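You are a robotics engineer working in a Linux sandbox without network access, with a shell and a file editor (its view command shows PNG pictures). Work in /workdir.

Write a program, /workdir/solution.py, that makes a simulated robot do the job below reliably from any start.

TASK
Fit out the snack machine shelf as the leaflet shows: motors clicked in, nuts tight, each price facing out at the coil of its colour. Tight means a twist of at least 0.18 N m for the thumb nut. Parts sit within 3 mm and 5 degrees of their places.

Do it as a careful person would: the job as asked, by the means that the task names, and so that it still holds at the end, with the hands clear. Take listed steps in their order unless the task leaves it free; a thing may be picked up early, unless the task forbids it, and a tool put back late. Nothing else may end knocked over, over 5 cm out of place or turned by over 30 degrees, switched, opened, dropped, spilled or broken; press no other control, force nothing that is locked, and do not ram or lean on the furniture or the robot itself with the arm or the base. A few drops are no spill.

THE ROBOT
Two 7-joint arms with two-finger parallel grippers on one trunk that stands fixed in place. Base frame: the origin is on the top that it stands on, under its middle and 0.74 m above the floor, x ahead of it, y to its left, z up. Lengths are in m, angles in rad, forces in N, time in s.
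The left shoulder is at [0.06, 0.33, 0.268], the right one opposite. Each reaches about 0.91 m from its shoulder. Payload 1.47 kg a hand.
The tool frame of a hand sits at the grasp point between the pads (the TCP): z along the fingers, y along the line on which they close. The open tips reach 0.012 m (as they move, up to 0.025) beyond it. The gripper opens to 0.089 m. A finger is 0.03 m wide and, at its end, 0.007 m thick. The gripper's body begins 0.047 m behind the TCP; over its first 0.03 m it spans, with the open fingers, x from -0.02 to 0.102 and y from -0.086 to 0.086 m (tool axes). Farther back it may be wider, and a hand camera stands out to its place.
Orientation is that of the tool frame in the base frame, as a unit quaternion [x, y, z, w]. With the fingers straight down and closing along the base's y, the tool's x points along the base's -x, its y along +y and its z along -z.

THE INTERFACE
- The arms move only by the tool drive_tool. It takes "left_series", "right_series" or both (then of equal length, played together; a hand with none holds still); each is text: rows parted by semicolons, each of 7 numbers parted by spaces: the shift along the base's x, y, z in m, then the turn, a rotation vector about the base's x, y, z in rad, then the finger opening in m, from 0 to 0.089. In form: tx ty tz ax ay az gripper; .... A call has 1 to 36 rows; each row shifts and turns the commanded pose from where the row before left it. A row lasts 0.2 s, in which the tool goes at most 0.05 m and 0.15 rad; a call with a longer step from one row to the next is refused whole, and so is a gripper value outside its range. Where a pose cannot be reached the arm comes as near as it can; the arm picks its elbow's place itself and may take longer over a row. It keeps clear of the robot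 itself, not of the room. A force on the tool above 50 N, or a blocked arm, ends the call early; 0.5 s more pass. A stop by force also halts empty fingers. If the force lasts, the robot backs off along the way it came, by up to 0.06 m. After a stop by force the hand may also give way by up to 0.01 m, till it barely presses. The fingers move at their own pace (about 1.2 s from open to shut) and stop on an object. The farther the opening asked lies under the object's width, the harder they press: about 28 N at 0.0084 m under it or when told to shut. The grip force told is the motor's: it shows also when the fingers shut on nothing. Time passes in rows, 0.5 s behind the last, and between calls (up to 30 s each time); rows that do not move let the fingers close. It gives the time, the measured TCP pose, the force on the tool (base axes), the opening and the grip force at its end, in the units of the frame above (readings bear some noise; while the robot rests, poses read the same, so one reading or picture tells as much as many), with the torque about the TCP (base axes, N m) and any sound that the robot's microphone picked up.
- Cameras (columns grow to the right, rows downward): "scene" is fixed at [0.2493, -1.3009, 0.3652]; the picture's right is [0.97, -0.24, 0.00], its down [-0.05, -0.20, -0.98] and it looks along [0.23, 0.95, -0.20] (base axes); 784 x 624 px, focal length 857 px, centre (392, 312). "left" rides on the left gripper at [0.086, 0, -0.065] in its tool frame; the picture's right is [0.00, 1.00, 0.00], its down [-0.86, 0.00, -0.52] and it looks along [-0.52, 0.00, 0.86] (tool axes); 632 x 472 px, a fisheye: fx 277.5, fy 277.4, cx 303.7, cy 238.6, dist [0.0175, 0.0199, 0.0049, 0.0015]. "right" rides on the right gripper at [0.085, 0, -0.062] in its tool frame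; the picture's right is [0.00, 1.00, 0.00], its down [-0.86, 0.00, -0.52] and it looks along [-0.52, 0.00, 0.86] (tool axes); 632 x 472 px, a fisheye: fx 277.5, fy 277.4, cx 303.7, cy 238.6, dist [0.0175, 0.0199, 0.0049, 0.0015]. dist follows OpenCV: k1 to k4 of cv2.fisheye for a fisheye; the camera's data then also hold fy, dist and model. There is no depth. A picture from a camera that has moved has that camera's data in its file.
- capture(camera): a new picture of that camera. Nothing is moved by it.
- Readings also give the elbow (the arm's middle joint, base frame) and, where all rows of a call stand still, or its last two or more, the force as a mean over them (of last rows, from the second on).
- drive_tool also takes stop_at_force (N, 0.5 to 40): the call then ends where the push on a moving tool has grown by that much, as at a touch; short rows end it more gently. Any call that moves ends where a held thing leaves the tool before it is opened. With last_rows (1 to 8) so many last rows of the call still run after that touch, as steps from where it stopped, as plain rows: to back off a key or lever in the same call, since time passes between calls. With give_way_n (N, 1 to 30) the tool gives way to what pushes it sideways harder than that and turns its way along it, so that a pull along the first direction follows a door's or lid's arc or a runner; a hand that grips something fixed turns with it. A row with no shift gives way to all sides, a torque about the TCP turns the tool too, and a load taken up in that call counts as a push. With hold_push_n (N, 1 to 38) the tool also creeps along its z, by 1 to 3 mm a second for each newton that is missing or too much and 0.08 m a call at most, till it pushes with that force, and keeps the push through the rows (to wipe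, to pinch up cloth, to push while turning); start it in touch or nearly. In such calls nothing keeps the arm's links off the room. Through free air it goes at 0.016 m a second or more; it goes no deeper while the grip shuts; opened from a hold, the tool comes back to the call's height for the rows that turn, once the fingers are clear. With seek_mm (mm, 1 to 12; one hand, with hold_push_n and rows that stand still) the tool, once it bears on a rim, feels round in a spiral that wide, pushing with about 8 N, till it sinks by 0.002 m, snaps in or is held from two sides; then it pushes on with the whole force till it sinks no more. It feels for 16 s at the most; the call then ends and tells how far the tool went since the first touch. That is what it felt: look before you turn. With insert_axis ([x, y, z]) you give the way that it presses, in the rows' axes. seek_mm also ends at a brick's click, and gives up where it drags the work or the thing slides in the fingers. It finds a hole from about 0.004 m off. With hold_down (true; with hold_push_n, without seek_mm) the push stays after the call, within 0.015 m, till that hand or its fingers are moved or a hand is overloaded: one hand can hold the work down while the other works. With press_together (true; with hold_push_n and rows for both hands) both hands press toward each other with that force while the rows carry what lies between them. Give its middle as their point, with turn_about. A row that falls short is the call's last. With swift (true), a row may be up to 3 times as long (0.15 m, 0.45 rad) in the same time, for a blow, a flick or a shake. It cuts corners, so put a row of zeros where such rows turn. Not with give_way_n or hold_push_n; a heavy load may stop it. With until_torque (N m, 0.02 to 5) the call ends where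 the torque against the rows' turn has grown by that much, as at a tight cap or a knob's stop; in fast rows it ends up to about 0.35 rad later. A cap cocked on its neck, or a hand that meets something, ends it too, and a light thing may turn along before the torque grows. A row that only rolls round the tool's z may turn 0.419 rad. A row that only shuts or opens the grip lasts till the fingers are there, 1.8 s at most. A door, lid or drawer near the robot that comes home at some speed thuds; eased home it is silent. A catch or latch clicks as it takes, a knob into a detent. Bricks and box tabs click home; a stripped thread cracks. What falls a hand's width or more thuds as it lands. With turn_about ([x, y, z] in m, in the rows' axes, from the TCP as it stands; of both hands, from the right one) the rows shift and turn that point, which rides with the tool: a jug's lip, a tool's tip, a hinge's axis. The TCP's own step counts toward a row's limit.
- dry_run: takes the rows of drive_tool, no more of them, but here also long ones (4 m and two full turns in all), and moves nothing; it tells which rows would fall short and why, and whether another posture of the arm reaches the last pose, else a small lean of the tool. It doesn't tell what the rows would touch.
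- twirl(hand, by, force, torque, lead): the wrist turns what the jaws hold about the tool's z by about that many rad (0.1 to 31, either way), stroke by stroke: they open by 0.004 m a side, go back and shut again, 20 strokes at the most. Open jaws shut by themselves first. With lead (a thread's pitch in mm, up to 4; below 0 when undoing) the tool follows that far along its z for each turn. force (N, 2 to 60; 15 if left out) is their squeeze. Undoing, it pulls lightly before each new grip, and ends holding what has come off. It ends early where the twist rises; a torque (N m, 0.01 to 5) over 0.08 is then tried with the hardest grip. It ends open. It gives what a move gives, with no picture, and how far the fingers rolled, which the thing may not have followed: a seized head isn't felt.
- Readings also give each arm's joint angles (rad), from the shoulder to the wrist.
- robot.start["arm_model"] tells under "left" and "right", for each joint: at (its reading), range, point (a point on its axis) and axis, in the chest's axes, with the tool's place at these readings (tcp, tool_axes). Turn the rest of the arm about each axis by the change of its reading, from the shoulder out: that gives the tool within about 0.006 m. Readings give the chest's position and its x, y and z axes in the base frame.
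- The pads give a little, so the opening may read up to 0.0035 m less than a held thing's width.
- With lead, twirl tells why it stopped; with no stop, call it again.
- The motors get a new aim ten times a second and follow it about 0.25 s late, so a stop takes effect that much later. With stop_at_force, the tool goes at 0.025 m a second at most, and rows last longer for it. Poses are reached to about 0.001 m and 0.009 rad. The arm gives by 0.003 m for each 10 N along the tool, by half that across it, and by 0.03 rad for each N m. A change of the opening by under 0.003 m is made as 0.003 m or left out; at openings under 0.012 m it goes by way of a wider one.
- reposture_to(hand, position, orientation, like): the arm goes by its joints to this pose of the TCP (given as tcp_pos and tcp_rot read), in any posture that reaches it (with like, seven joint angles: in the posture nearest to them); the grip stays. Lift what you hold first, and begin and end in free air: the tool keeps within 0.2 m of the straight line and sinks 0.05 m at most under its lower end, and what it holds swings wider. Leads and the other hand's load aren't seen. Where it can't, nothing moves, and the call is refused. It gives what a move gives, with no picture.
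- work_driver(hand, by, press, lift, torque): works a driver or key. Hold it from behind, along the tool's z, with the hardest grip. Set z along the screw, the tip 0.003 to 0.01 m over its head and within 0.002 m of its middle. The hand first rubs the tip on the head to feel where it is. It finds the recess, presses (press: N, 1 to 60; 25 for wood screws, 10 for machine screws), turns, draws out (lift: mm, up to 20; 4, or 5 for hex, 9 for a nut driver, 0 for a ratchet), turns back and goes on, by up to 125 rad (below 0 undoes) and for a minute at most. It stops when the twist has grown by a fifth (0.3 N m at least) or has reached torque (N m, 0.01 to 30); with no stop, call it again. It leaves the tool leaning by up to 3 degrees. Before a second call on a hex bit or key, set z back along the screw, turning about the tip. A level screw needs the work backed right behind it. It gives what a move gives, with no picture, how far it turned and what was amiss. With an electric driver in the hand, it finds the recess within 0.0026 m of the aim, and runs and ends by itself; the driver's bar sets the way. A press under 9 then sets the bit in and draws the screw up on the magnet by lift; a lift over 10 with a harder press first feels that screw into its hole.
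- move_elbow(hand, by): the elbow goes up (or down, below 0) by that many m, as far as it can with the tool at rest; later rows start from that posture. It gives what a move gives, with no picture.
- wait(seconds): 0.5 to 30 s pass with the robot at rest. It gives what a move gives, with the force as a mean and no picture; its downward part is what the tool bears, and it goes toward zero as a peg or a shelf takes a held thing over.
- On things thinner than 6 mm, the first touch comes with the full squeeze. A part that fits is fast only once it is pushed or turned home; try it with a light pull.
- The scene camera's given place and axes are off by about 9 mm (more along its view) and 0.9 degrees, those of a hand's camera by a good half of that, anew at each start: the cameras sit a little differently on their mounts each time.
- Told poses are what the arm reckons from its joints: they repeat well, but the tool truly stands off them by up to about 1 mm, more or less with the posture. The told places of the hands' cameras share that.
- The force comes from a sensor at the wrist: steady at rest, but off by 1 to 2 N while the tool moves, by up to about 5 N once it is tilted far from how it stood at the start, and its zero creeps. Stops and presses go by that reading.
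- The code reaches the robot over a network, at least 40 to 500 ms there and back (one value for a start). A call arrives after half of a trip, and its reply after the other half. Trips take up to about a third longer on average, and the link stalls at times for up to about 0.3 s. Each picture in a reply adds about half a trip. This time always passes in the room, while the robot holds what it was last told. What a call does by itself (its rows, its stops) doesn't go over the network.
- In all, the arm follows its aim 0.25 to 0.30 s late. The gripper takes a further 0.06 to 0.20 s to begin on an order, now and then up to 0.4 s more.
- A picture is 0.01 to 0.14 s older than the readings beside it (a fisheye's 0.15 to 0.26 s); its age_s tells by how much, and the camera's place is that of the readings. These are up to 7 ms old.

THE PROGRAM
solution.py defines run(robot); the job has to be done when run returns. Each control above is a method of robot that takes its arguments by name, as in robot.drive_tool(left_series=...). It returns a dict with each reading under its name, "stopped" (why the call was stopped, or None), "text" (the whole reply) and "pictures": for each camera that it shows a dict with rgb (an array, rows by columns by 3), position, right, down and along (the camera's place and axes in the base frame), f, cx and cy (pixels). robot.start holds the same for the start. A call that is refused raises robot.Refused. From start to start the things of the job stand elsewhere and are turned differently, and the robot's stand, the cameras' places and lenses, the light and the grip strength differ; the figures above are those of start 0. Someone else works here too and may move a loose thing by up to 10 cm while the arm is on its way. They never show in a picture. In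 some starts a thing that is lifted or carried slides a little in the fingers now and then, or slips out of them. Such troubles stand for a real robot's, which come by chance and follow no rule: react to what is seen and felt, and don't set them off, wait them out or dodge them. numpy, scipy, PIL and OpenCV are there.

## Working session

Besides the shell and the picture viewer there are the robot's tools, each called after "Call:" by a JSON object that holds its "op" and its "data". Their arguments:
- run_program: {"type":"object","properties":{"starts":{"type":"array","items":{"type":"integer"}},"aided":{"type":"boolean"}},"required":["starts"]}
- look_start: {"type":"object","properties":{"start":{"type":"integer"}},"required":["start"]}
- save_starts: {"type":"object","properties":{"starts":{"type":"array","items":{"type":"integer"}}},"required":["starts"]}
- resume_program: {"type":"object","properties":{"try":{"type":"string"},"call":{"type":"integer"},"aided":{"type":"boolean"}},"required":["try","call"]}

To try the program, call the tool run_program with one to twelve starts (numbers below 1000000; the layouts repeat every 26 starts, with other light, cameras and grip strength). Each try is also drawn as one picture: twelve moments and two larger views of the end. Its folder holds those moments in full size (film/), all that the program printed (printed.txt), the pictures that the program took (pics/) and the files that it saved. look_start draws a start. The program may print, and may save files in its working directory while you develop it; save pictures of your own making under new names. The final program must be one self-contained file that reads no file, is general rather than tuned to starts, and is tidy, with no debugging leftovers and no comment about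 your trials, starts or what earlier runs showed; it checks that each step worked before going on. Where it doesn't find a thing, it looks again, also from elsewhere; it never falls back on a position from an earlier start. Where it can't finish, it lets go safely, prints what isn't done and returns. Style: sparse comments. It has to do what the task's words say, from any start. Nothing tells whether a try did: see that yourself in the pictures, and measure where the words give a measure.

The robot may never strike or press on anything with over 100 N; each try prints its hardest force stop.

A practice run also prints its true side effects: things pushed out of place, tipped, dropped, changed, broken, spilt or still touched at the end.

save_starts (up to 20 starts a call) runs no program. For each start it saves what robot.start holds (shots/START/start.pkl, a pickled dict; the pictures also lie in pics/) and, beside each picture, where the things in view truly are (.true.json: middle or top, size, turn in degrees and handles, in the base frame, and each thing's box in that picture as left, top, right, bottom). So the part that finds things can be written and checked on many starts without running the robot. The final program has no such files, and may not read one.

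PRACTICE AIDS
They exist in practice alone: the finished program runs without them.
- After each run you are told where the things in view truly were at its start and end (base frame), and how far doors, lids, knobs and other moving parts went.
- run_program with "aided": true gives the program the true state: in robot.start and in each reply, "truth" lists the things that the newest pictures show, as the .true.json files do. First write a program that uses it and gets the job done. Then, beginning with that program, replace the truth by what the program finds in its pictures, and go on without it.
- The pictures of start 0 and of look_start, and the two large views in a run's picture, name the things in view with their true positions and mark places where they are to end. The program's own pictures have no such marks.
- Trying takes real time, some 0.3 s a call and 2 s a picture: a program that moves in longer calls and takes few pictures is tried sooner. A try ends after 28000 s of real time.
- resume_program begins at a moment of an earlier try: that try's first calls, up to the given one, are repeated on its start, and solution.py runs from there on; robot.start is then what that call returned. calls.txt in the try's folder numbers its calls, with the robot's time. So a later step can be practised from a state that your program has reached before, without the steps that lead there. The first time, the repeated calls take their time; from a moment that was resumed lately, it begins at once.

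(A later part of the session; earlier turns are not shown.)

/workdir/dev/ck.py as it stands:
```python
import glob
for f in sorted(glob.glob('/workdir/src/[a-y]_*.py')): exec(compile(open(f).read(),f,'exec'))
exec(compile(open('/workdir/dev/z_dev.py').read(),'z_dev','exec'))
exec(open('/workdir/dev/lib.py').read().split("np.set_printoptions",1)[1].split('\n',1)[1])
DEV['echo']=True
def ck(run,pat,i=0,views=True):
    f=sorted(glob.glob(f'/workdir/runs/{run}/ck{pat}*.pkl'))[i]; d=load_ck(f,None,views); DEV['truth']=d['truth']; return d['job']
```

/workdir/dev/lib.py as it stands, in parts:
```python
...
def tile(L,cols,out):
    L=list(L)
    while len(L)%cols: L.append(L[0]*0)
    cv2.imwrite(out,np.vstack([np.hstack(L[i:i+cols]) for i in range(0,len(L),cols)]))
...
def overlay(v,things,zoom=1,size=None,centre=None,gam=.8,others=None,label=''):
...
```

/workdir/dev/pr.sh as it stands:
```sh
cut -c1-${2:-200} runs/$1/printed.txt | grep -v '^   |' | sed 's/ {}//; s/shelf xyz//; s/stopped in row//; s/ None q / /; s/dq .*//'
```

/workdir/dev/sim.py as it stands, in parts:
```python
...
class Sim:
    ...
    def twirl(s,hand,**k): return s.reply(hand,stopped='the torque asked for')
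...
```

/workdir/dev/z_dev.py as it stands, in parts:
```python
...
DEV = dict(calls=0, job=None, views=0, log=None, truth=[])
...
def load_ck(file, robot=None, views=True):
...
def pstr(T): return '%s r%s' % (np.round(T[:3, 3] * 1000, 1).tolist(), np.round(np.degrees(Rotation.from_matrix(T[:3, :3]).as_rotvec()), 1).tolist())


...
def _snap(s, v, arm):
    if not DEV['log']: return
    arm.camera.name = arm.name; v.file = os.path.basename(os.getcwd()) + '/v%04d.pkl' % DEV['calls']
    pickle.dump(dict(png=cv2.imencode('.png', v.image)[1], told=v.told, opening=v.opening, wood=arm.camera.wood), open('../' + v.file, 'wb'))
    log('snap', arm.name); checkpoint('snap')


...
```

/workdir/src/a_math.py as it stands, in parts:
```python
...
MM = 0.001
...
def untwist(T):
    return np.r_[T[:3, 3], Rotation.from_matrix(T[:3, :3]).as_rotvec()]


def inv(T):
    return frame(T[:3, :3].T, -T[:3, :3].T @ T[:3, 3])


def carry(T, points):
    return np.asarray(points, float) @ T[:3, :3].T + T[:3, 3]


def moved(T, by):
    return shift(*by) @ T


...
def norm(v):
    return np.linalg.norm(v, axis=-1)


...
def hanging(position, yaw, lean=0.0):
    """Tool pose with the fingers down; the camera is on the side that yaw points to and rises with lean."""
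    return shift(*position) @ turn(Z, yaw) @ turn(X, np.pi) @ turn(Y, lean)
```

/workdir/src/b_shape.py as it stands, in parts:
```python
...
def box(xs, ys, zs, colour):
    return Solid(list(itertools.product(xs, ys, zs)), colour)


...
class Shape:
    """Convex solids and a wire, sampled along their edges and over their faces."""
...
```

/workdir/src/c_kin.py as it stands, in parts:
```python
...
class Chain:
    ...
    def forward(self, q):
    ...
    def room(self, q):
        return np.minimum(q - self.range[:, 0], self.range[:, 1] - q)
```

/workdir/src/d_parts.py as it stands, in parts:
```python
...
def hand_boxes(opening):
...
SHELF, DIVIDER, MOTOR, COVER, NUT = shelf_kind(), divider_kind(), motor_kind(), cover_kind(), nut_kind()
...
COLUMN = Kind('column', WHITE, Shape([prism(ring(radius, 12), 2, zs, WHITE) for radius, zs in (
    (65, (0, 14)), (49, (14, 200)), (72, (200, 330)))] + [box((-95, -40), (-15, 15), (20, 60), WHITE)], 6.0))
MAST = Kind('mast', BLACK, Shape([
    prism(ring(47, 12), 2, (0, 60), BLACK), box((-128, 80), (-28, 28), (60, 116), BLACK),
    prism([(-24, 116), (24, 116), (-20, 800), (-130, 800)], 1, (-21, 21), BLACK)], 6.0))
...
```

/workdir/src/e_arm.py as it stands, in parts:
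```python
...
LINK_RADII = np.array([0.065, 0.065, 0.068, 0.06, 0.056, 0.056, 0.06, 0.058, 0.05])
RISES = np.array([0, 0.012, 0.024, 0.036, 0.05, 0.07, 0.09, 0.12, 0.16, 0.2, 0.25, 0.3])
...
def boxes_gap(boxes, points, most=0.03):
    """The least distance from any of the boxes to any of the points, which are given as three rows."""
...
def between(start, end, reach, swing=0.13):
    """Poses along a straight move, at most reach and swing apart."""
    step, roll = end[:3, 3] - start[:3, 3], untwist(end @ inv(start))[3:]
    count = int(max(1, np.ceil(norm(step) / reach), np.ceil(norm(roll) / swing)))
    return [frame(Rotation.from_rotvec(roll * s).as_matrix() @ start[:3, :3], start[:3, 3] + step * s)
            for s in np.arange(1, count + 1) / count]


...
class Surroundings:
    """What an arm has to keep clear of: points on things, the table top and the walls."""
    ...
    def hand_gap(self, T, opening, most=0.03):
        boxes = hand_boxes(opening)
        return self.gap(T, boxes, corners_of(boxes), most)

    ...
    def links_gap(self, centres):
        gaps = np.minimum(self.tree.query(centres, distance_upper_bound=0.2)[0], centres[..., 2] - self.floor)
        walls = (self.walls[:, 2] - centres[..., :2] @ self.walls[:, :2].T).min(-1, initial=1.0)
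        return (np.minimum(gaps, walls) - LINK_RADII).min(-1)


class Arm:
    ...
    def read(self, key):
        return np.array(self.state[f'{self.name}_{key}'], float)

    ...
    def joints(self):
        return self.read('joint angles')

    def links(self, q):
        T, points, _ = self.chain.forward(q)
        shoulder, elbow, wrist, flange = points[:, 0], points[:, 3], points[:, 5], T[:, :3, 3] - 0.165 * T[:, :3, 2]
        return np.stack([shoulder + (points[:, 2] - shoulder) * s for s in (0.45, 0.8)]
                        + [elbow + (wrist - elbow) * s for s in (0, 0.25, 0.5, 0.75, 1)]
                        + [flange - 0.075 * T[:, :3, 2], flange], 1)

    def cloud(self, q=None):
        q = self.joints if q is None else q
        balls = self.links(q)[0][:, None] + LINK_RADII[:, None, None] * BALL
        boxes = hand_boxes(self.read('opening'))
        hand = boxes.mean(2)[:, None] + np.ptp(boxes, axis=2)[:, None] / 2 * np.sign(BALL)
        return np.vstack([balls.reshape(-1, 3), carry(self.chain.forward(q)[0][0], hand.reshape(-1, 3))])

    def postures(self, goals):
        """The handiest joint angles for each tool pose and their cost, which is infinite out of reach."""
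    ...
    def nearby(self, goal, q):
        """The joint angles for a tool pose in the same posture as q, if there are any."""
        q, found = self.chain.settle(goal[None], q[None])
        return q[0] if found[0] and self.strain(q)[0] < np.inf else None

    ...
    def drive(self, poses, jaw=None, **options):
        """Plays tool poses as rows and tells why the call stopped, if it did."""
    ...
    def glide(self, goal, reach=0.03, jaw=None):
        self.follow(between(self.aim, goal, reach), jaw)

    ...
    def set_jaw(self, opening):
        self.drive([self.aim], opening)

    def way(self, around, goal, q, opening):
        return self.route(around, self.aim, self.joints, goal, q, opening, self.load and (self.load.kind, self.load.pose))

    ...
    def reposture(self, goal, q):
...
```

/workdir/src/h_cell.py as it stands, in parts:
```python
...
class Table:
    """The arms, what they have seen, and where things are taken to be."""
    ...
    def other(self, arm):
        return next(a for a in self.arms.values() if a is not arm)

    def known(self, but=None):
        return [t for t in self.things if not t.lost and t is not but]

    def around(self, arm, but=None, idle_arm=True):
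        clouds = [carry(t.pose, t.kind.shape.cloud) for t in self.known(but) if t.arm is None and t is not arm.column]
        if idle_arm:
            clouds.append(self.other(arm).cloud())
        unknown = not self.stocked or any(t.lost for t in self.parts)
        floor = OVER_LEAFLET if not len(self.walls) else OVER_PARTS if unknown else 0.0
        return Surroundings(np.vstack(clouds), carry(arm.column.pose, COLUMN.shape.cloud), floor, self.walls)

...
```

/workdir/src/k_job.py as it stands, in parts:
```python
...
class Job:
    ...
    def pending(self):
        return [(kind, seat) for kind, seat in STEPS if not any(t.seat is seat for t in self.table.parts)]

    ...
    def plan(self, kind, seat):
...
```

View /workdir/v/a.png

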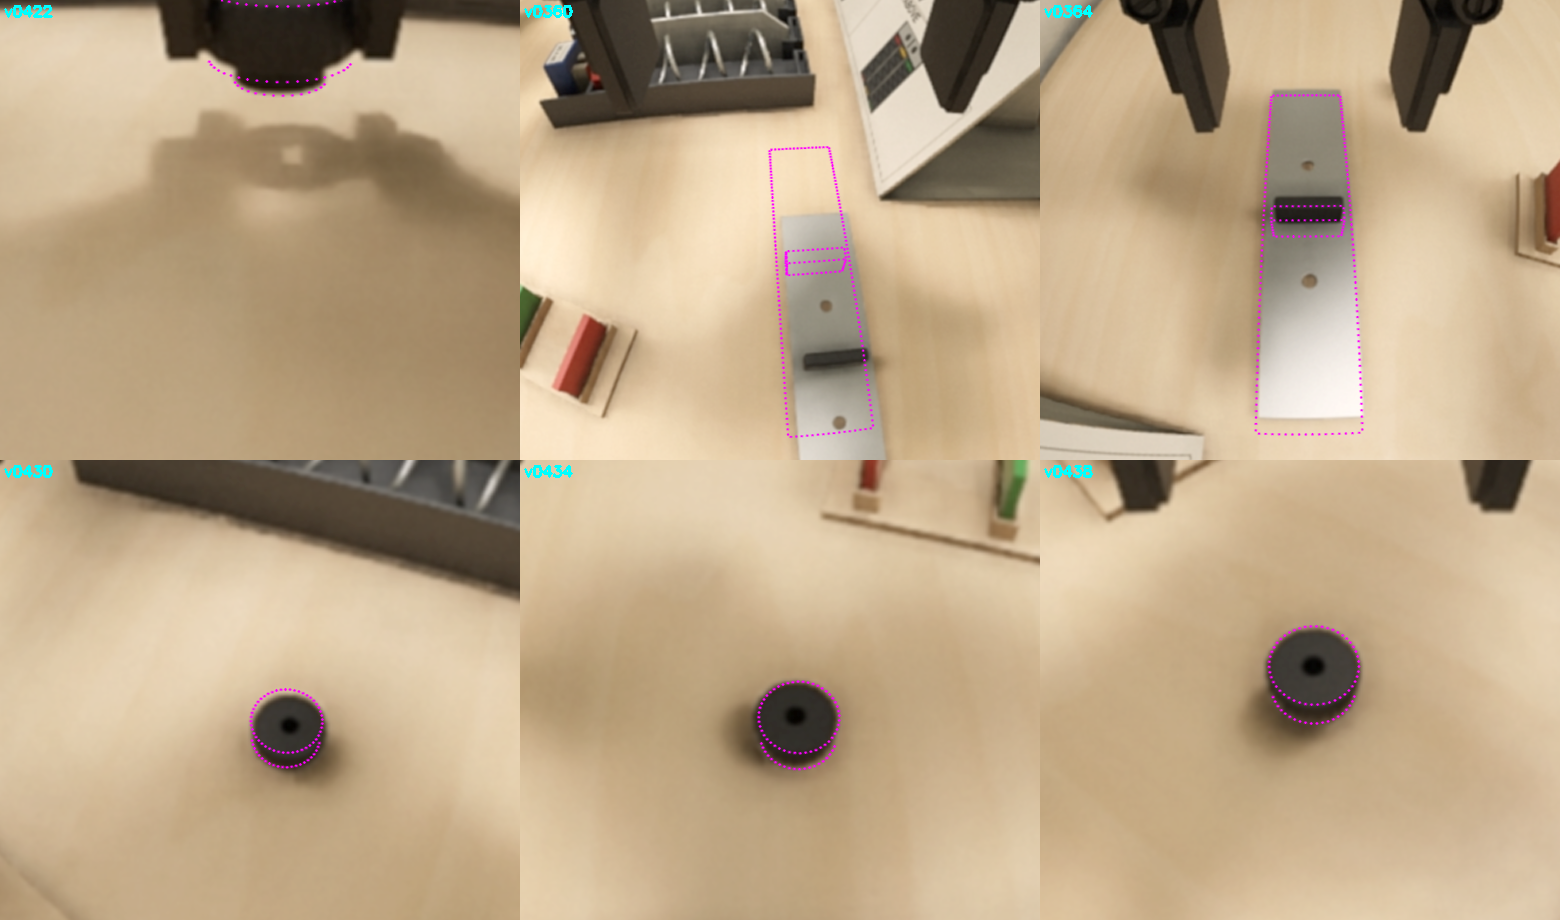

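```bash
cd /workdir; cat > /tmp/t.py <<'EOF'
exec(open('/workdir/dev/ck.py').read())
for run,c,h in (('017_start20','0294_try','left'),('017_start20','0331_end','left'),('017_start3','0098_try','right'),('017_start3','0109_try','left'),('017_start3','0144_try','left'),('017_start3','0144_try','right')):
    j=ck(run,c,views=False); tb=j.table; a=tb.arms[h]; o=tb.other(a); out=[]
    for name,P in (('mast',MAST.shape.cloud),('ocol',carry(o.column.pose,COLUMN.shape.cloud)),('own',carry(a.column.pose,COLUMN.shape.cloud)),('oarm',o.cloud())):
        s=Surroundings(P,np.zeros((0,3)),-1,np.zeros((0,3))); L=a.links(a.joints)[0]
        out.append('%s hand %.0f links %s'%(name,s.hand_gap(a.pose,.04,.2)*1e3,np.round((s.tree.query(L)[0]-LINK_RADII)*1e3).astype(int).tolist()[2:]))
    print(run,c,h,pstr(a.pose),a.joints,'room',a.chain.room(a.joints[None]).min().round(2),*out,sep='\n   ')
EOF
OMP_NUM_THREADS=1 python3 /tmp/t.py; awk '$1>=142 && $1<=145' runs/017_start3/log.txt | cut -c1-150; awk '$1>=333 && $1<=335' runs/017_start3/log.txt | cut -c1-150
cat > solution.py <<'EOF'
def run(robot):
    for i in range(3):
        r=robot.twirl(hand='right',by=31,force=20,torque=0.25,lead=1.0)
        print('|'.join(l for l in r['text'].split('\n') if not l.startswith(('left','chest','right_joint','right_elbow'))))
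        if r['stopped']: break
EOF
```

```text
017_start20
   0294_try
   left
   [178.4, -153.1, 111.3] r[-131.7, 103.3, 8.9]
   [ 0.93  0.44  0.5   1.84 -0.32  1.17  0.25]
   room
   1.32
   mast hand 131 links [145, 106, 93, 102, 136, 187, 181]
   ocol hand 40 links [414, 338, 258, 176, 93, 33, 56]
   own hand 200 links [139, 167, 219, 283, 351, 422, 413]
   oarm hand 134 links [385, 325, 257, 183, 116, 79, 123]
017_start20
   0331_end
   left
   [150.9, -165.0, 150.0] r[-125.5, 119.0, -7.8]
   [ 0.79  0.26  0.7   2.02 -0.39  0.97  0.18]
   room
   1.14
   mast hand 121 links [169, 112, 71, 63, 80, 128, 138]
   ocol hand 12 links [462, 383, 300, 215, 126, 56, 54]
   own hand 200 links [148, 155, 190, 243, 306, 379, 383]
   oarm hand 88 links [418, 353, 286, 211, 129, 60, 92]
017_start3
   0098_try
   right
   [92.3, 144.5, 111.5] r[175.5, 39.8, -0.2]
   [ 1.29  0.18  0.21  2.18 -0.05  0.78  1.1 ]
   room
   0.98
   mast hand 62 links [154, 95, 44, 25, 34, 91, 96]
   ocol hand 41 links [464, 386, 304, 219, 134, 62, 68]
   own hand 200 links [152, 141, 162, 209, 269, 347, 354]
   oarm hand 128 links [434, 374, 305, 229, 158, 93, 124]
017_start3
   0109_try
   left
   [379.5, 329.7, 440.1] r[143.2, -108.9, -0.2]
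   [ 0.02 -0.45 -0.02  1.86 -0.01  1.74 -1.29]
   room
   1.3
   mast hand 200 links [244, 258, 289, 332, 383, 441, 445]
   ocol hand 200 links [569, 584, 607, 636, 667, 691, 667]
   own hand 200 links [157, 198, 235, 280, 336, 371, 320]
   oarm hand 200 links [139, 157, 202, 256, 318, 367, 338]
017_start3
   0144_try
   left
   [-217.8, 170.0, 440.1] r[67.8, 166.6, 0.0]
   [ 2.52 -0.45  0.06  1.86  0.03  1.74 -1.33]
   room
   0.53
   mast hand 125 links [313, 262, 218, 175, 133, 124, 139]
   ocol hand 200 links [611, 588, 573, 565, 562, 552, 520]
   own hand 200 links [157, 198, 235, 280, 336, 371, 320]
   oarm hand 200 links [72, 75, 112, 169, 225, 269, 247]
017_start3
   0144_try
   right
   [64.9, 179.2, 233.9] r[170.8, 38.7, -22.6]
   [1.39 0.24 0.09 1.72 0.21 1.33 0.96]
   room
   1.44
   mast hand 115 links [139, 77, 41, 50, 98, 162, 152]
   ocol hand 0 links [447, 372, 294, 217, 144, 93, 44]
   own hand 200 links [148, 178, 231, 295, 363, 430, 413]
   oarm hand 36 links [346, 297, 250, 193, 122, 58, 50]
142 t300 c66 snap right
142 t300 c66 gauge_shelf 0.72 [0.1, -0.0, -0.0] r[-0.0, -0.0, -0.0] view [ 0.  -0.  -0.1]
142 t300 c66 inspect divider m188 l-1 e0.79 c0.22 x306  ERR [-1.0, -1.0, -0.0] yaw-0 tilt 0/0 off [-0.   0.   0.1] [0.1, -0.0, 0.1]
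142 t300 c66 ATTEMPT 1 divider
142 t300 c67 PLAN divider final pick right g12 c4.0 gape16 back45 put right g12 c6.0 gape24 back85 lift38
143 t300 c67   . repos r 1r  [63.9, 179.0, 359.6] F [0.1, 0.7, 0.4] op 49.9   
144 t304 c67   . drive r 11r  [64.9, 179.2, 233.9] F [-0.1, 0.3, 0.2] op 49.9   
144 t306 c67 SNAG in size_up the arm fell short
144 t306 c67 ATTEMPT 1 divider
144 t306 c69 PLAN divider final pick left g35 c4.6 gape24 back85 put left g35 c6.8 gape24 back85 lift38
145 t306 c70   . drive r 4r  [64.9, 179.4, 323.8] F [0.0, 0.2, 0.2] op 49.9   
333 t694 c117   . drive r 5r {'hold_push_n': 10, 'seek_mm': 5} [362.8, -83.7, 76.2] F [1.1, -2.6, 8.5] op 4.0   47]|the right tool went since the firs
334 t707 c117   . drive r 1r  [362.8, -84.2, 76.2] F [-0.1, 0.3, 0.5] op 18.0   
335 t709 c117   . drive r 8r  [358.9, -82.1, 156.2] F [-0.4, -0.3, 0.1] op 18.0   
335 t712 c117 SNAG in let_go the arm fell short
335 t712 c117 ATTEMPT 6 yellow coil
335 t712 c118 PLAN yellow coil final pick right g41 c0.6 gape18 back85 put right g41 c2.1 gape18 back85 lift66
```

Call:
{"op": "resume_program", "data": {"try": "017_start6", "call": 449}}

```text
start 6: the program ran to its end; ended at 1079 s after 1 calls; force stops 0; side effects: none; picture: runs/018_start6/film.png
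truly, at the start (base frame, m): snack machine shelf middle [0.431, -0.143, 0.039], turned 139.0 degrees; lane divider middle [0.109, 0.214, 0.036], turned -49.0 degrees; lane divider middle [0.137, 0.181, 0.036], turned -49.0 degrees; red snack coil middle [0.222, 0.017, 0.028], turned -45.0 degrees; red price tag middle [0.654, -0.383, 0.021], turned -60.0 degrees; yellow snack coil middle [0.165, 0.08, 0.028], turned -49.0 degrees; yellow price tag middle [0.559, -0.438, 0.021], turned -60.0 degrees; green snack coil middle [0.313, -0.015, 0.028], turned -51.0 degrees; green price tag middle [0.607, -0.41, 0.021], turned -60.0 degrees; motor cover middle [0.702, -0.238, 0.011], turned -41.0 degrees; coil motor middle [0.354, -0.349, 0.02], turned 99.0 degrees; coil motor middle [0.478, -0.368, 0.02], turned 138.0 degrees; coil motor middle [0.608, -0.262, 0.02], turned -167.0 degrees; thumb nut middle [0.457, -0.449, 0.008], turned -94.0 degrees; thumb nut middle [0.779, -0.4, 0.008], turned 130.0 degrees; leaflet middle [0.618, 0.052, 0.133], turned -45.0 degrees
truly, at the end (base frame, m): snack machine shelf middle [0.431, -0.144, 0.039], turned 139.0 degrees; lane divider middle [0.417, -0.105, 0.034], turned 139.0 degrees; lane divider middle [0.47, -0.154, 0.034], turned 139.0 degrees; red snack coil middle [0.492, -0.188, 0.034], turned 137.0 degrees; red price tag middle [0.654, -0.383, 0.021], turned -60.0 degrees; yellow snack coil middle [0.435, -0.141, 0.034], turned 138.0 degrees; yellow price tag middle [0.559, -0.438, 0.021], turned -60.0 degrees; green snack coil middle [0.352, 0.036, 0.028], turned -48.0 degrees; green price tag middle [0.607, -0.41, 0.021], turned -60.0 degrees; motor cover middle [0.702, -0.238, 0.011], turned -41.0 degrees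; coil motor middle [0.42, -0.265, 0.035], turned 138.0 degrees; coil motor middle [0.366, -0.217, 0.035], turned 139.0 degrees; coil motor middle [0.312, -0.17, 0.035], turned 139.0 degrees; thumb nut middle [0.39, -0.244, 0.075], turned -64.0 degrees; thumb nut middle [0.128, -0.29, 0.012], turned 177.0 degrees; price tag holder middle [0.607, -0.41, 0.008], turned -60.0 degrees
time: 1079.1|right_tcp_pos: [0.335, -0.1959, 0.1063]|right_tcp_rot: [0.997, 0.071, -0.001, 0.003]|right_wrist_force: [-1.0, -0.1, 0.4]|right_mean force: [-0.97, -0.06, 0.44]|right_moment: [0.01, -0.15, 0.0]|right_opening: 0.0|right_grip_force: 22.5|fingers rolled: 0.0|strokes: 0|stopped: the jaws are shut, and hold nothing
```

```bash
cd /workdir; cat > /tmp/x.py <<'EOF'

import pickle
def run(robot):
    tb=Table(robot); rec=[]; rng=np.random.default_rng(int(abs(robot.start['left_tcp_pos'][0])*1e4)); tb.walls=np.array([(1,0,.8)]); tb.stocked=True
    L,R=tb.arms['left'],tb.arms['right']
    def put(a,T):
        q,c=a.postures([T])
        if c[0]==np.inf: return False
        try:
            if a.aim[2,3]<.28: a.drive(between(a.aim,moved(a.aim,(0,0,.3-a.aim[2,3])),.03))
            up=moved(T,(0,0,max(.3-T[2,3],0))); qq=a.nearby(up,q[0])
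            if qq is None or not a.reposture(up,qq): return False
            a.glide(T); return True
        except Snag: return False
    def probe(a,T,way,n,tag):
        if not put(a,T): return
        goal=moved(T,way*n*.015); st=a.drive([moved(T,way*.015*i) for i in range(1,n+1)])
        rec.append(dict(tag=tag,arm=a.name,q=a.joints,qo=tb.other(a).joints,miss=untwist(inv(goal)@a.pose),st=st,text=[l for l in tb.state['text'].split('\n') if not l.startswith(('left_','right_','chest','time'))],op=a.read('opening')))
        a.aim=a.pose; a.drive(between(a.aim,T,.03)); a.aim=a.pose
    for a,s in ((L,1),(R,-1)):
        o=tb.other(a); put(o,hanging((.3,-s*.62,.42),-s*1.2)); a.set_jaw(.03)
        for i in range(16):
            tgt=np.array([(0.06,-s*.33,0),(0,0,0)][i%2],float); ang=rng.uniform(-.1,.9)*s if i%2==0 else rng.uniform(-.6,.9)*s
            d=np.array([np.cos(ang),np.sin(ang),0]); z=rng.choice((.12,.16,.25))
            probe(a,hanging(tgt+d*.3+z*Z,rng.uniform(-np.pi,np.pi),rng.uniform(-.6,.6)),-d,16,['col','mast'][i%2])
    put(L,hanging((.35,.3,.35),0)); put(R,hanging((.42,-.1,.2),0)); R.set_jaw(.004); L.set_jaw(.03)
    for i in range(12):
        lean=(0,.5,1.0,1.5)[i%4]; ang=rng.uniform(1.2,2.6); d=np.array([np.cos(ang),np.sin(ang),0])
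        probe(L,hanging(np.array((.42,-.1,.17))+d*.3,ang+np.pi,lean),-d,17,'hand%.1f'%lean)
    pickle.dump(rec,open('rec.pkl','wb')); pickle.dump({k:v for k,v in robot.start.items() if k!='pictures'},open('model.pkl','wb'))
EOF
cat src/[a-h]_*.py /tmp/x.py > solution.py
```

```text
(no output)
```

Call:
{"op": "run_program", "data": {"starts": [2], "aided": true}}

```text
start 2: the program ran to its end; ended at 436 s after 180 calls; force stops 3, the hardest at 73 N; side effects: none; picture: runs/019_start2/film.png
truly, at the start (base frame, m): snack machine shelf middle [0.388, -0.215, 0.039], turned -96.0 degrees; lane divider middle [0.491, 0.297, 0.036], turned -104.0 degrees; lane divider middle [0.48, 0.254, 0.036], turned -104.0 degrees; red snack coil middle [0.402, 0.06, 0.028], turned -88.0 degrees; red price tag middle [0.385, -0.521, 0.021], turned -113.0 degrees; yellow snack coil middle [0.455, 0.153, 0.028], turned -81.0 degrees; yellow price tag middle [0.283, -0.479, 0.021], turned -113.0 degrees; green snack coil middle [0.329, -0.03, 0.028], turned -94.0 degrees; green price tag middle [0.334, -0.5, 0.021], turned -113.0 degrees; motor cover middle [0.492, -0.574, 0.011], turned 110.0 degrees; coil motor middle [0.181, -0.442, 0.02], turned 167.0 degrees; coil motor middle [0.302, -0.4, 0.029], turned -76.0 degrees; coil motor middle [0.534, -0.401, 0.02], turned -68.0 degrees; thumb nut middle [0.277, -0.653, 0.008], turned -128.0 degrees; thumb nut middle [0.322, -0.597, 0.008], turned 56.0 degrees; leaflet middle [0.654, -0.137, 0.133], turned -94.0 degrees
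truly, at the end (base frame, m): snack machine shelf middle [0.388, -0.215, 0.039], turned -96.0 degrees; lane divider middle [0.491, 0.297, 0.036], turned -104.0 degrees; lane divider middle [0.48, 0.254, 0.036], turned -104.0 degrees; red snack coil middle [0.402, 0.06, 0.028], turned -88.0 degrees; red price tag middle [0.385, -0.521, 0.021], turned -113.0 degrees; yellow snack coil middle [0.455, 0.153, 0.028], turned -81.0 degrees; yellow price tag middle [0.283, -0.479, 0.021], turned -113.0 degrees; green snack coil middle [0.329, -0.03, 0.028], turned -94.0 degrees; green price tag middle [0.334, -0.5, 0.021], turned -113.0 degrees; motor cover middle [0.492, -0.574, 0.011], turned 110.0 degrees; coil motor middle [0.181, -0.442, 0.02], turned 167.0 degrees; coil motor middle [0.302, -0.4, 0.029], turned -76.0 degrees; coil motor middle [0.534, -0.401, 0.02], turned -68.0 degrees; thumb nut middle [0.277, -0.653, 0.008], turned -128.0 degrees; thumb nut middle [0.322, -0.597, 0.008], turned 56.0 degrees; divider rack middle [0.486, 0.275, 0.011], turned -104.0 degrees
```

```bash
cd /workdir; cat > /tmp/t.py <<'EOF'
exec(open('/workdir/dev/ck.py').read())
rec=pickle.load(open('/workdir/runs/019_start2/rec.pkl','rb')); st=pickle.load(open('/workdir/runs/019_start2/model.pkl','rb'))
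arms={h:Arm(None,st,h) for h in('left','right')}
for r in rec:
    a=arms[r['arm']]; o=arms['left' if a.name=='right' else 'right']; T=a.chain.forward(r['q'])[0][0]; L=a.links(r['q'])[0]
    P={'c':carry(o.column.pose,COLUMN.shape.cloud),'m':MAST.shape.cloud}.get(r['tag'][0])
    if P is None:
        To=o.chain.forward(r['qo'])[0][0]; B=hand_boxes(.004); P=np.vstack([carry(To,Shape([box(*(b/MM),0)]).cloud) for b in B]+[o.cloud(r['qo'])[:234]])
    s=Surroundings(P,np.zeros((0,3)),-1,np.zeros((0,3))); Pt=carry(inv(T),P).T; hb=hand_boxes(.03)
    why=(r['st'] or '')+' '.join(t for t in r['text'] if not t.startswith('stopped'))
    print(r['tag'],r['arm'][0],'miss%3.0f'%(norm(r['miss'][:3])*1e3),'fing,body,wrist,cam,mot',[round(boxes_gap(b,Pt,.2)*1e3) for b in(hb[:8],hb[8:9],hb[9:10],hb[10:11],hb[11:])],'links',np.round((s.tree.query(L)[0]-LINK_RADII)*1e3).astype(int).tolist()[4:],why.replace('the commanded pose is now the measured one','').replace('stopped in row','')[-62:])
EOF
OMP_NUM_THREADS=1 python3 /tmp/t.py
```

```text
col l miss150 fing,body,wrist,cam,mot [114, 96, 57, 123, 39] links [203, 132, 66, 21, 47] e tool's z of: [1.396, -0.873] head pan, tilt: [-0.274, 1.002]
mast l miss  1 fing,body,wrist,cam,mot [0, 0, 0, 29, 36] links [250, 165, 78, 29, 15] e tool's z of: [1.047, -4.014] head pan, tilt: [-0.274, 1.002]
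col l miss137 fing,body,wrist,cam,mot [107, 103, 83, 146, 60] links [318, 248, 182, 148, 105]  the tool's z of: [0.175, 0.0] head pan, tilt: [-0.274, 1.002]
mast l miss  0 fing,body,wrist,cam,mot [0, 14, 9, 34, 5] links [115, 66, 46, 71, 49] e tool's z of: [2.443, -2.443] head pan, tilt: [-0.274, 1.002]
col l miss147 fing,body,wrist,cam,mot [120, 111, 92, 37, 159] links [288, 213, 143, 106, 103] the tool's z of: [0.0, -4.189] head pan, tilt: [-0.274, 1.002]
mast l miss  1 fing,body,wrist,cam,mot [0, 0, 0, 13, 47] links [192, 120, 49, 41, 27] e tool's z of: [0.524, -4.538] head pan, tilt: [-0.274, 1.002]
col l miss170 fing,body,wrist,cam,mot [124, 105, 68, 140, 61] links [257, 179, 104, 50, 73] e tool's z of: [0.873, -0.524] head pan, tilt: [-0.274, 1.002]
mast l miss  1 fing,body,wrist,cam,mot [0, 0, 0, 14, 25] links [161, 82, 3, -7, -2] e tool's z of: [4.538, -0.349] head pan, tilt: [-0.274, 1.002]
col l miss110 fing,body,wrist,cam,mot [76, 72, 61, 120, 50] links [316, 236, 154, 107, 86] e tool's z of: [2.618, -0.524] head pan, tilt: [-0.274, 1.002]
mast l miss  0 fing,body,wrist,cam,mot [8, 12, 10, 63, 11] links [140, 80, 56, 77, 56] he tool's z of: [3.84, -3.142] head pan, tilt: [-0.274, 1.002]
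mast l miss  1 fing,body,wrist,cam,mot [0, 0, 0, 16, 36] links [93, 26, -16, 0, -1] ut the tool's z of: [0.0, 0.0] head pan, tilt: [-0.274, 1.002]
col l miss152 fing,body,wrist,cam,mot [116, 105, 83, 145, 59] links [294, 226, 164, 128, 90] ut the tool's z of: [0.0, 0.0] head pan, tilt: [-0.274, 1.002]
mast l miss  6 fing,body,wrist,cam,mot [3, 0, 0, 0, 3] links [214, 127, 37, -35, -29] t the tool's z of: [1.92, 0.0] head pan, tilt: [-0.274, 1.002]
mast l miss  1 fing,body,wrist,cam,mot [0, 0, 0, 5, 12] links [243, 167, 88, 20, -7] the tool's z of: [0.0, -0.873] head pan, tilt: [-0.274, 1.002]
mast r miss 20 fing,body,wrist,cam,mot [0, 7, 0, 38, 0] links [124, 51, -24, -54, -33] an, tilt: [-0.274, 1.002] stops so far: 1, the hardest at 62 N
col r miss 84 fing,body,wrist,cam,mot [51, 43, 44, 97, 40] links [210, 159, 120, 114, 86] an, tilt: [-0.274, 1.002] stops so far: 1, the hardest at 62 N
mast r miss  1 fing,body,wrist,cam,mot [0, 0, 0, 8, 59] links [188, 123, 59, 72, 45] an, tilt: [-0.274, 1.002] stops so far: 1, the hardest at 62 N
col r miss152 fing,body,wrist,cam,mot [97, 78, 39, 114, 36] links [219, 143, 76, 37, 46] an, tilt: [-0.274, 1.002] stops so far: 1, the hardest at 62 N
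mast r miss  0 fing,body,wrist,cam,mot [5, 17, 16, 56, 16] links [225, 153, 86, 87, 58] an, tilt: [-0.274, 1.002] stops so far: 1, the hardest at 62 N
col r miss116 fing,body,wrist,cam,mot [71, 52, 42, 31, 109] links [190, 123, 70, 59, 61] an, tilt: [-0.274, 1.002] stops so far: 1, the hardest at 62 N
mast r miss  0 fing,body,wrist,cam,mot [0, 0, 0, 7, 0] links [188, 113, 33, -38, -45] an, tilt: [-0.274, 1.002] stops so far: 1, the hardest at 62 N
col r miss100 fing,body,wrist,cam,mot [86, 84, 70, 6, 132] links [223, 160, 112, 112, 95] an, tilt: [-0.274, 1.002] stops so far: 1, the hardest at 62 N
mast r miss  1 fing,body,wrist,cam,mot [0, 0, 0, 42, 9] links [90, 20, -12, 15, 9] an, tilt: [-0.274, 1.002] stops so far: 1, the hardest at 62 N
col r miss107 fing,body,wrist,cam,mot [66, 57, 38, 3, 104] links [242, 185, 147, 128, 78] an, tilt: [-0.274, 1.002] stops so far: 1, the hardest at 62 N
mast r miss  1 fing,body,wrist,cam,mot [0, 0, 0, 18, 0] links [132, 60, -11, -22, -15] an, tilt: [-0.274, 1.002] stops so far: 1, the hardest at 62 N
mast r miss  1 fing,body,wrist,cam,mot [14, 40, 40, 78, 31] links [144, 100, 91, 117, 84] an, tilt: [-0.274, 1.002] stops so far: 1, the hardest at 62 N
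col r miss162 fing,body,wrist,cam,mot [125, 108, 71, 18, 137] links [249, 170, 94, 43, 65] an, tilt: [-0.274, 1.002] stops so far: 1, the hardest at 62 N
mast r miss 15 fing,body,wrist,cam,mot [11, 0, 0, 0, 21] links [120, 41, -40, -49, -49] an, tilt: [-0.274, 1.002] stops so far: 1, the hardest at 62 N
hand0.0 l miss 70 fing,body,wrist,cam,mot [80, 71, 51, 0, 113] links [299, 224, 135, 64, 54] an, tilt: [-0.274, 1.002] stops so far: 2, the hardest at 62 N
hand1.0 l miss  0 fing,body,wrist,cam,mot [23, 42, 40, 0, 95] links [262, 200, 147, 149, 93] an, tilt: [-0.274, 1.002] stops so far: 2, the hardest at 62 N
hand0.0 l miss 47 fing,body,wrist,cam,mot [75, 60, 40, 0, 103] links [271, 190, 112, 67, 50] an, tilt: [-0.274, 1.002] stops so far: 2, the hardest at 62 N
hand0.0 l miss 49 fing,body,wrist,cam,mot [74, 60, 40, 0, 103] links [270, 191, 116, 74, 55] an, tilt: [-0.274, 1.002] stops so far: 3, the hardest at 73 N
hand1.0 l miss  2 fing,body,wrist,cam,mot [43, 66, 67, 12, 123] links [300, 235, 171, 176, 117] an, tilt: [-0.274, 1.002] stops so far: 3, the hardest at 73 N
hand1.5 l miss  0 fing,body,wrist,cam,mot [42, 87, 100, 64, 147] links [297, 251, 214, 216, 155] an, tilt: [-0.274, 1.002] stops so far: 3, the hardest at 73 N
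```

```bash
cd /workdir; cat > /tmp/t.py <<'EOF'
exec(open('/workdir/dev/ck.py').read())
rec=pickle.load(open('/workdir/runs/019_start2/rec.pkl','rb')); st=pickle.load(open('/workdir/runs/019_start2/model.pkl','rb'))
arms={h:Arm(None,st,h) for h in('left','right')}
def row(a,q,qo,tag):
    o=arms['left' if a.name=='right' else 'right']; T=a.chain.forward(q)[0][0]; L=a.links(q)[0]
    P=np.vstack([L[4:],[T[:3,3]-b*T[:3,2] for b in(.12,.07,.02)]]); pts=o.chain.forward(qo)[1][0]
    col=np.linspace(o.chain.shoulder*(1,1,0),pts[1],30); up=np.linspace(pts[1],pts[3],30)
    print(tag,'col',np.round(norm(P[:,None]-col).min(1)*1e3).astype(int),'upper',np.round(norm(P[:,None]-up).min(1)*1e3).astype(int))
for r in rec:
    if r['tag']=='col': row(arms[r['arm']],r['q'],r['qo'],r['arm'][0])
for run,c,h in (('017_start20','0294_try','left'),('017_start20','0331_end','left'),('017_start3','0098_try','right'),('017_start3','0144_try','right')):
    j=ck(run,c,views=False); a=j.table.arms[h]; row(arms[h],a.joints,j.table.other(a).joints,c)
EOF
OMP_NUM_THREADS=1 python3 /tmp/t.py
```

```text
l col [343 273 217 168 166 178 191 205] upper [325 252 192 150 166 181 207 242]
l col [466 397 337 299 247 223 205 198] upper [372 300 238 198 197 197 197 198]
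l col [432 356 288 248 223 218 213 208] upper [380 321 268 229 223 220 227 244]
l col [401 323 251 194 193 203 215 226] upper [348 284 227 174 192 205 229 261]
l col [462 380 301 256 214 197 186 175] upper [399 333 270 219 205 197 191 197]
l col [443 376 319 277 233 216 207 209] upper [347 274 210 170 183 191 200 209]
r col [357 305 272 259 209 188 170 152] upper [310 265 241 242 208 188 175 176]
r col [365 291 227 189 173 178 192 206] upper [306 241 189 151 168 178 197 225]
r col [335 270 220 204 181 180 178 177] upper [292 236 197 188 181 182 195 219]
r col [367 304 255 252 215 200 183 167] upper [328 277 242 243 215 203 201 212]
r col [390 336 298 277 222 195 175 167] upper [301 237 193 179 175 172 169 167]
r col [394 315 243 188 185 195 206 218] upper [338 274 217 168 185 197 221 253]
0294_try col [403 320 241 177 176 186 197 208] upper [367 295 227 169 176 190 216 250]
0331_end col [447 361 275 207 180 178 182 186] upper [397 321 246 174 176 178 188 210]
0098_try col [450 363 278 206 188 188 188 188] upper [417 342 267 194 188 191 207 232]
0144_try col [444 367 297 241 187 163 148 149] upper [406 318 231 157 153 150 148 149]
```

```bash
cd /workdir; L() { awk -v a=$2 -v b=$3 '$1>=a && $1<=b' runs/017_start$1/log.txt | grep -v snap | sed 's/^\([0-9]*\) t[0-9]* c[0-9]* */\1 /' | cut -c1-${4:-190}; }; L 6 100 104 120 | grep -v "gauge\|inspect"; L 3 223 228 120| grep -v "gauge\|inspect"; L 3 315 333 150 | grep -v "gauge_shelf"; cat > /tmp/t.py <<'EOF'
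exec(open('/workdir/dev/ck.py').read())
L=[]
for run,c,k in (('017_start3','0324',None),('017_start3','0330',None),('017_start2','0189',DIVIDER)):
    f=sorted(glob.glob(f'/workdir/runs/{run}/ck*_snap.pkl'),key=lambda f:abs(int(f.split('/ck')[1][:4])-int(c)))[0]
    j=load_ck(f)['job']; tb=j.table; v=tb.views[-1]
    if k: t=[t for t in ck(run,'0189_end',views=False).table.parts if t.kind is k and t.seat is None][0]
    else: t=v.arm.load
    L.append(overlay(v,[t],1.1,(520,460),(304,215),others=tb.known()))
tile(L,3,'/workdir/v/a.png')
EOF
OMP_NUM_THREADS=1 python3 /tmp/t.py
```

```text
100 ATTEMPT 1 divider
100 PLAN divider final pick left g39 c3.6 gape24 back85 put left g39 c6.0 gape24 back85 lift38
101 . repos r 1r  [368.6, -413.1, 440.2] F [-0.3, 0.2, 0.0] op 50.0   
102 . drive r 2r  [368.9, -412.3, 440.0] F [-0.4, 0.6, -0.1] op 50.0   
102 SNAG in size_up no clear way
102 ATTEMPT 1 divider
102 PLAN divider final pick left g39 c5.1 gape24 back85 put left g39 c7.5 gape24 back85 lift38
102 SNAG in size_up no clear way
102 ATTEMPT 1 divider
102 PLAN divider final pick left g38 c4.8 gape24 back85 put left g38 c8.1 gape24 back85 lift38
102 SNAG in size_up no clear way
102 ATTEMPT 1 divider
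102 PLAN divider final pick left g19 c4.8 gape24 back85 put left g19 c8.6 gape24 back85 lift38
103 . repos l 1r  [-6.7, 159.1, 293.4] F [-0.4, -0.4, 0.1] op 14.0   
104 . repos l 1r  [52.9, 166.9, 227.7] F [-0.4, -0.3, 0.0] op 14.0   
223 ATTEMPT 3 motor
223 PLAN motor rest pick left g92 c2.0 gape64 back85 put left g92 c8.8 gape64 back85 lift14
224 . repos r 1r  [-249.7, -412.1, 440.6] F [0.0, 0.1, 0.7] op 50.4   
225 . drive r 2r  [-249.5, -412.4, 440.5] F [-0.3, 0.1, 0.4] op 50.4   
225 SNAG in size_up no clear way
225 ATTEMPT 3 motor
225 PLAN motor rest pick left g92 c2.0 gape64 back85 put left g92 c8.9 gape64 back85 lift14
226 . drive r 5r  [-248.4, -412.7, 440.4] F [-0.3, 0.3, 0.5] op 50.4   
226 SNAG in size_up no clear way
226 ATTEMPT 3 motor
226 PLAN motor rest pick right g43 c1.2 gape64 back85 put right g43 c9.3 gape64 back85 lift14
227 . repos r 1r  [316.9, -291.8, 114.0] F [0.2, 0.5, 0.3] op 50.4   
228 . drive r 2r  [316.6, -291.9, 113.7] F [-0.2, 0.5, 0.0] op 64.3   
315 refit True red coil [0.0, -0.0, 0.0] [ 0.  -0.6 -0. ] ERR [0.0, 0.0, -1.0] yaw-0 tilt 0/0
316 . drive r 1r  [218.5, 12.4, 155.2] F [-0.5, 0.0, 0.5] op 18.4   
317 . drive r 16r {'stop_at_force': 5} [219.0, 11.6, 95.0] F [-0.2, 0.1, 0.3] op 18.4   
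318 . drive r 13r {'stop_at_force': 5} [218.3, 11.8, 70.3] F [-0.2, -0.2, 0.5] op 18.4   
319 . drive r 1r  [218.2, 11.7, 70.2] F [-0.3, 0.0, 0.5] op 4.0   
320 . drive r 3r  [218.3, 11.6, 82.1] F [-0.4, 0.0, -0.6] op 4.0   
321 . drive r 11r  [372.0, -79.3, 142.2] F [0.0, -0.5, -0.6] op 4.0   
323 gauge_load [-0.4, -0.0, -0.1] r[-0.0, 0.4, 0.3]
324 . drive r 1r  [371.8, -79.1, 142.2] F [0.0, 0.0, -0.3] op 4.0   
325 . drive r 9r {'stop_at_force': 4} [371.9, -78.4, 110.2] F [-0.1, -0.5, -0.5] op 4.0   
326 . drive r 20r {'stop_at_force': 4} [371.1, -78.2, 93.9] F [-1.6, 1.0, -0.4] op 4.0  stopped in row 12 (right hand): the force on the tool changed 
326 lower short 17.9 off [-1.1, 0.0, 18.0] r[0.2, 0.0, 0.4]
327 . drive r 5r  [371.7, -78.3, 141.8] F [-0.5, 0.0, -0.6] op 4.0   
329 gauge_load [-0.1, -0.0, 0.0] r[0.0, 0.1, 0.0]
330 . drive r 1r  [371.5, -78.6, 141.6] F [-0.4, -0.2, -0.5] op 4.0   
331 . drive r 9r {'stop_at_force': 4} [372.0, -78.7, 109.3] F [-0.2, -0.1, -0.7] op 4.0   
332 . drive r 19r {'stop_at_force': 4} [371.0, -78.3, 93.3] F [-1.6, 0.9, -0.3] op 4.0  stopped in row 11 (right hand): the force on the tool changed 
332 lower short 17.3 off [-0.7, -0.5, 17.0] r[-0.2, 0.0, 0.2]
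333 . drive r 5r {'hold_push_n': 10, 'seek_mm': 5} [362.8, -83.7, 76.2] F [1.1, -2.6, 8.5] op 4.0   47]|the right tool went since the first touch: [-0
```

View /workdir/v/a.png

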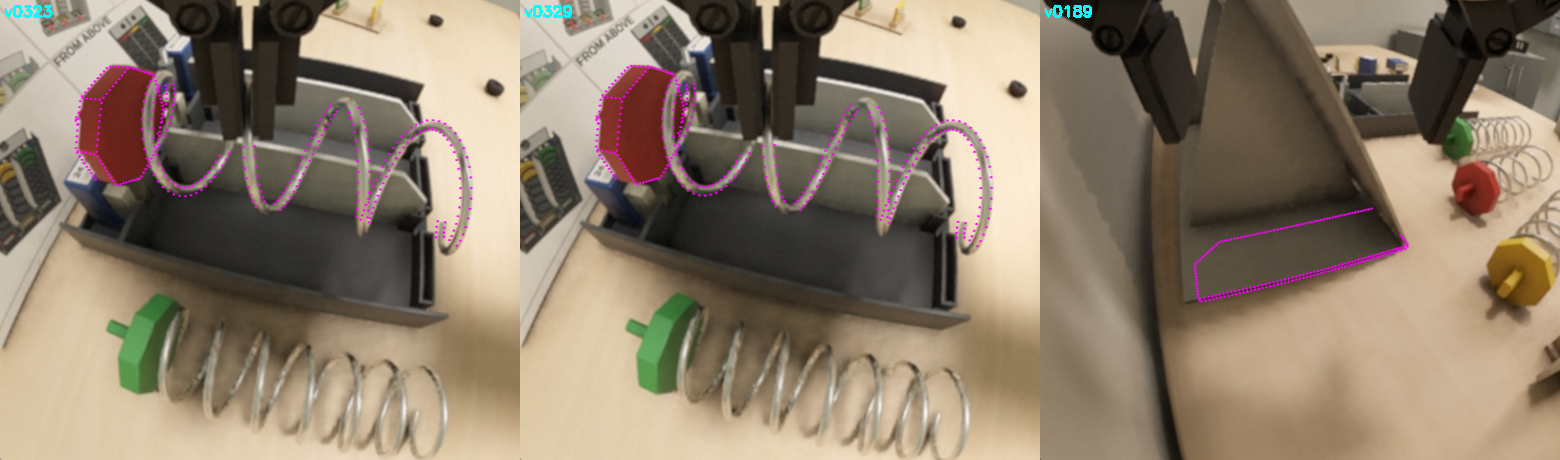

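```bash
cd /workdir; for s in 3 5 6 20; do echo "== $s"; grep -h "stop_at_force': \(20\|32\|40\)" runs/017_start$s/log.txt | sed 's/.*stop_at_force.: //; s/stopped in row.*hand)//' | cut -c1-90; grep -h "lower short" runs/017_start$s/log.txt | sed 's/.*short //; s/ off.*//' | tr '\n' ' '; echo; done; grep -h "twirl" runs/017_start[35]/log.txt | cut -c1-140 | sed 's/^\([0-9]*\) t\([0-9]*\) c[0-9]* */\1 \2/'
cat > /tmp/t.py <<'EOF'
exec(open('/workdir/dev/ck.py').read())
for run,c in (('017_start6','0102_try'),('017_start3','0225_try')):
    j=ck(run,c,views=False); tb=j.table; DEV['echo']=False
    for t in tb.parts: t.failures={}
    e,f=j.plan(*j.pending()[0]); a=e.arm; p=e.pick; q=a.nearby(p.poised,p.q); print(a.name,pstr(p.poised),q,'now',a.joints)
    for idle in(False,True):
        ar=tb.around(a,idle_arm=idle); print('hand',[round(ar.hand_gap(moved(p.poised,r*Z),max(p.gape,.05),.05)*1e3) for r in RISES],'links',ar.links_gap(a.links(q)),'open',a.read('opening'), a.way(ar,p.poised,q,max(p.gape,.05)) is not None)
EOF
OMP_NUM_THREADS=1 python3 /tmp/t.py
```

```text
== 3
20} [443.1, 0.2, 76.9] F [-1.0, 1.1, 2.1] op 24.0  : the force on the tool changed by as m
32} [442.7, -0.2, 75.6] F [-1.3, 0.7, 1.4] op 24.0 snap : the force on the tool changed by
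20} [496.0, -48.7, 75.4] F [0.2, 0.3, -1.4] op 24.0 snap : the force on the tool changed b
20} [549.8, -97.2, 76.9] F [-0.7, -0.1, 0.7] op 24.0  : the force on the tool changed by a
32} [549.6, -97.5, 75.1] F [-0.9, -0.8, 1.1] op 24.0 snap : the force on the tool changed 
25.4 21.9 17.9 0.1 23.5 0.1 1.2 1.5 1.7 17.9 17.3 0.4 1.2 5.4 5.6 0.8 2.2 0.1 0.5 0.7 0.4 
== 5
20} [435.5, -20.4, 77.0] F [0.5, 0.4, 1.5] op 23.9  : the force on the tool changed by as 
32} [434.8, -20.3, 75.5] F [-0.3, 0.3, 0.7] op 23.9 snap : the force on the tool changed b
20} [489.9, -67.2, 76.9] F [0.6, 0.0, 1.7] op 23.9  : the force on the tool changed by as 
32} [489.2, -67.4, 75.4] F [0.3, 0.3, 1.2] op 23.9 snap : the force on the tool changed by
20} [543.2, -114.3, 76.2] F [-1.9, -1.4, 0.5] op 23.9 snap : the force on the tool changed
-0.4 0.0 1.7 1.4 1.3 -0.5 -0.3 0.1 0.3 -0.4 3.0 0.1 0.5 7.9 8.0 0.4 
== 6
20} [415.7, -269.9, 77.6] F [-0.4, 0.0, 1.0] op 24.0  : the force on the tool changed by a
32} [416.0, -270.2, 76.2] F [0.7, -0.3, -2.0] op 24.0 snap : the force on the tool changed
20} [361.6, -222.3, 77.6] F [-1.6, -0.1, 0.8] op 24.0  : the force on the tool changed by 
32} [361.2, -222.3, 76.2] F [-2.8, 0.9, -1.7] op 24.0 snap : the force on the tool changed
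20} [307.7, -174.9, 77.8] F [-1.0, -0.2, 0.7] op 24.0  : the force on the tool changed by 
32} [307.0, -174.9, 76.3] F [-2.3, -2.1, -0.2] op 24.0 snap : the force on the tool change
20.1 19.8 -0.2 6.8 1.5 7.2 1.6 1.5 17.1 -0.1 -0.0 5.2 -0.4 14.1 13.8 0.3 0.7 
== 20
20} [476.0, -27.7, 75.8] F [-0.7, -0.7, -0.5] op 24.1 snap : the force on the tool changed
2.9 10.3 5.1 15.2 27.8 12.5 12.0 0.2 8.3 8.3 
426 881. twirl r 1r  [467.2, -27.5, 106.0] F [-0.3, 0.0, 0.6] op 38.9   1, 2.756]|right_elbow: [0.161, -0.2471, 0.5349]|chest posit
427 946. twirl r 1r  [467.5, -27.7, 104.2] F [-0.8, 0.1, 0.7] op 37.2   01, 2.747]|right_elbow: [0.163, -0.247, 0.5349]|chest posit
428 1009. twirl r 1r  [467.1, -27.3, 103.5] F [-0.8, 0.1, 0.8] op 36.4  the twist at the wrist rose to the torque asked for ion: [-
449 1080. twirl r 1r  [520.5, -76.0, 103.1] F [-0.4, 0.0, 0.9] op 37.9   813, 2.609]|right_elbow: [0.184, -0.253, 0.527]|chest posi
450 1143. twirl r 1r  [520.0, -76.3, 100.9] F [-0.7, 0.5, 0.8] op 37.2   6, 2.78]|right_elbow: [0.1801, -0.2458, 0.5271]|chest posi
451 1206. twirl r 1r  [520.3, -76.4, 99.8] F [-0.6, 0.0, 0.8] op 36.7  the twist at the wrist rose to the torque asked for ion: [-0
347 621. twirl r 1r  [458.4, -46.3, 101.0] F [0.5, -0.8, 0.8] op 38.4   59, 0.016, 0.738, 2.728]|right_elbow: [0.154, -0.2601, 0.542
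348 685. twirl r 1r  [458.2, -46.3, 97.7] F [0.7, -1.0, 0.6] op 36.3    -0.007, 0.728, 2.752]|right_elbow: [0.1541, -0.2588, 0.5409]
349 747. twirl r 1r  [458.2, -46.4, 97.0] F [0.7, -0.7, 0.5] op 37.3  the twist at the wrist rose to the torque asked for ]|chest po
377 810. twirl r 1r  [513.4, -93.4, 102.1] F [0.8, -0.4, 0.8] op 38.4   44, 0.077, 0.801, 2.723]|right_elbow: [0.175, -0.2551, 0.531
378 875. twirl r 1r  [513.6, -93.7, 101.1] F [1.9, -2.5, 0.0] op 37.3   056, 0.07, 0.782, 2.73]|right_elbow: [0.1741, -0.256, 0.5332
379 937. twirl r 1r  [512.8, -93.9, 101.0] F [0.8, -0.7, 0.6] op 37.3  the twist at the wrist rose to the torque asked for ]|chest pTraceback (most recent call last):
  File "/tmp/t.py", line 5, in <module>
    e,f=j.plan(*j.pending()[0]); a=e.arm; p=e.pick; q=a.nearby(p.poised,p.q); print(a.name,pstr(p.poised),q,'now',a.joints)
        ~~~~~~^^^^^^^^^^^^^^^^^
  File "z_dev", line 97, in g
  File "/workdir/src/k_job.py", line 35, in plan
    raise Snag('no way to take it')
Snag: no way to take it
```

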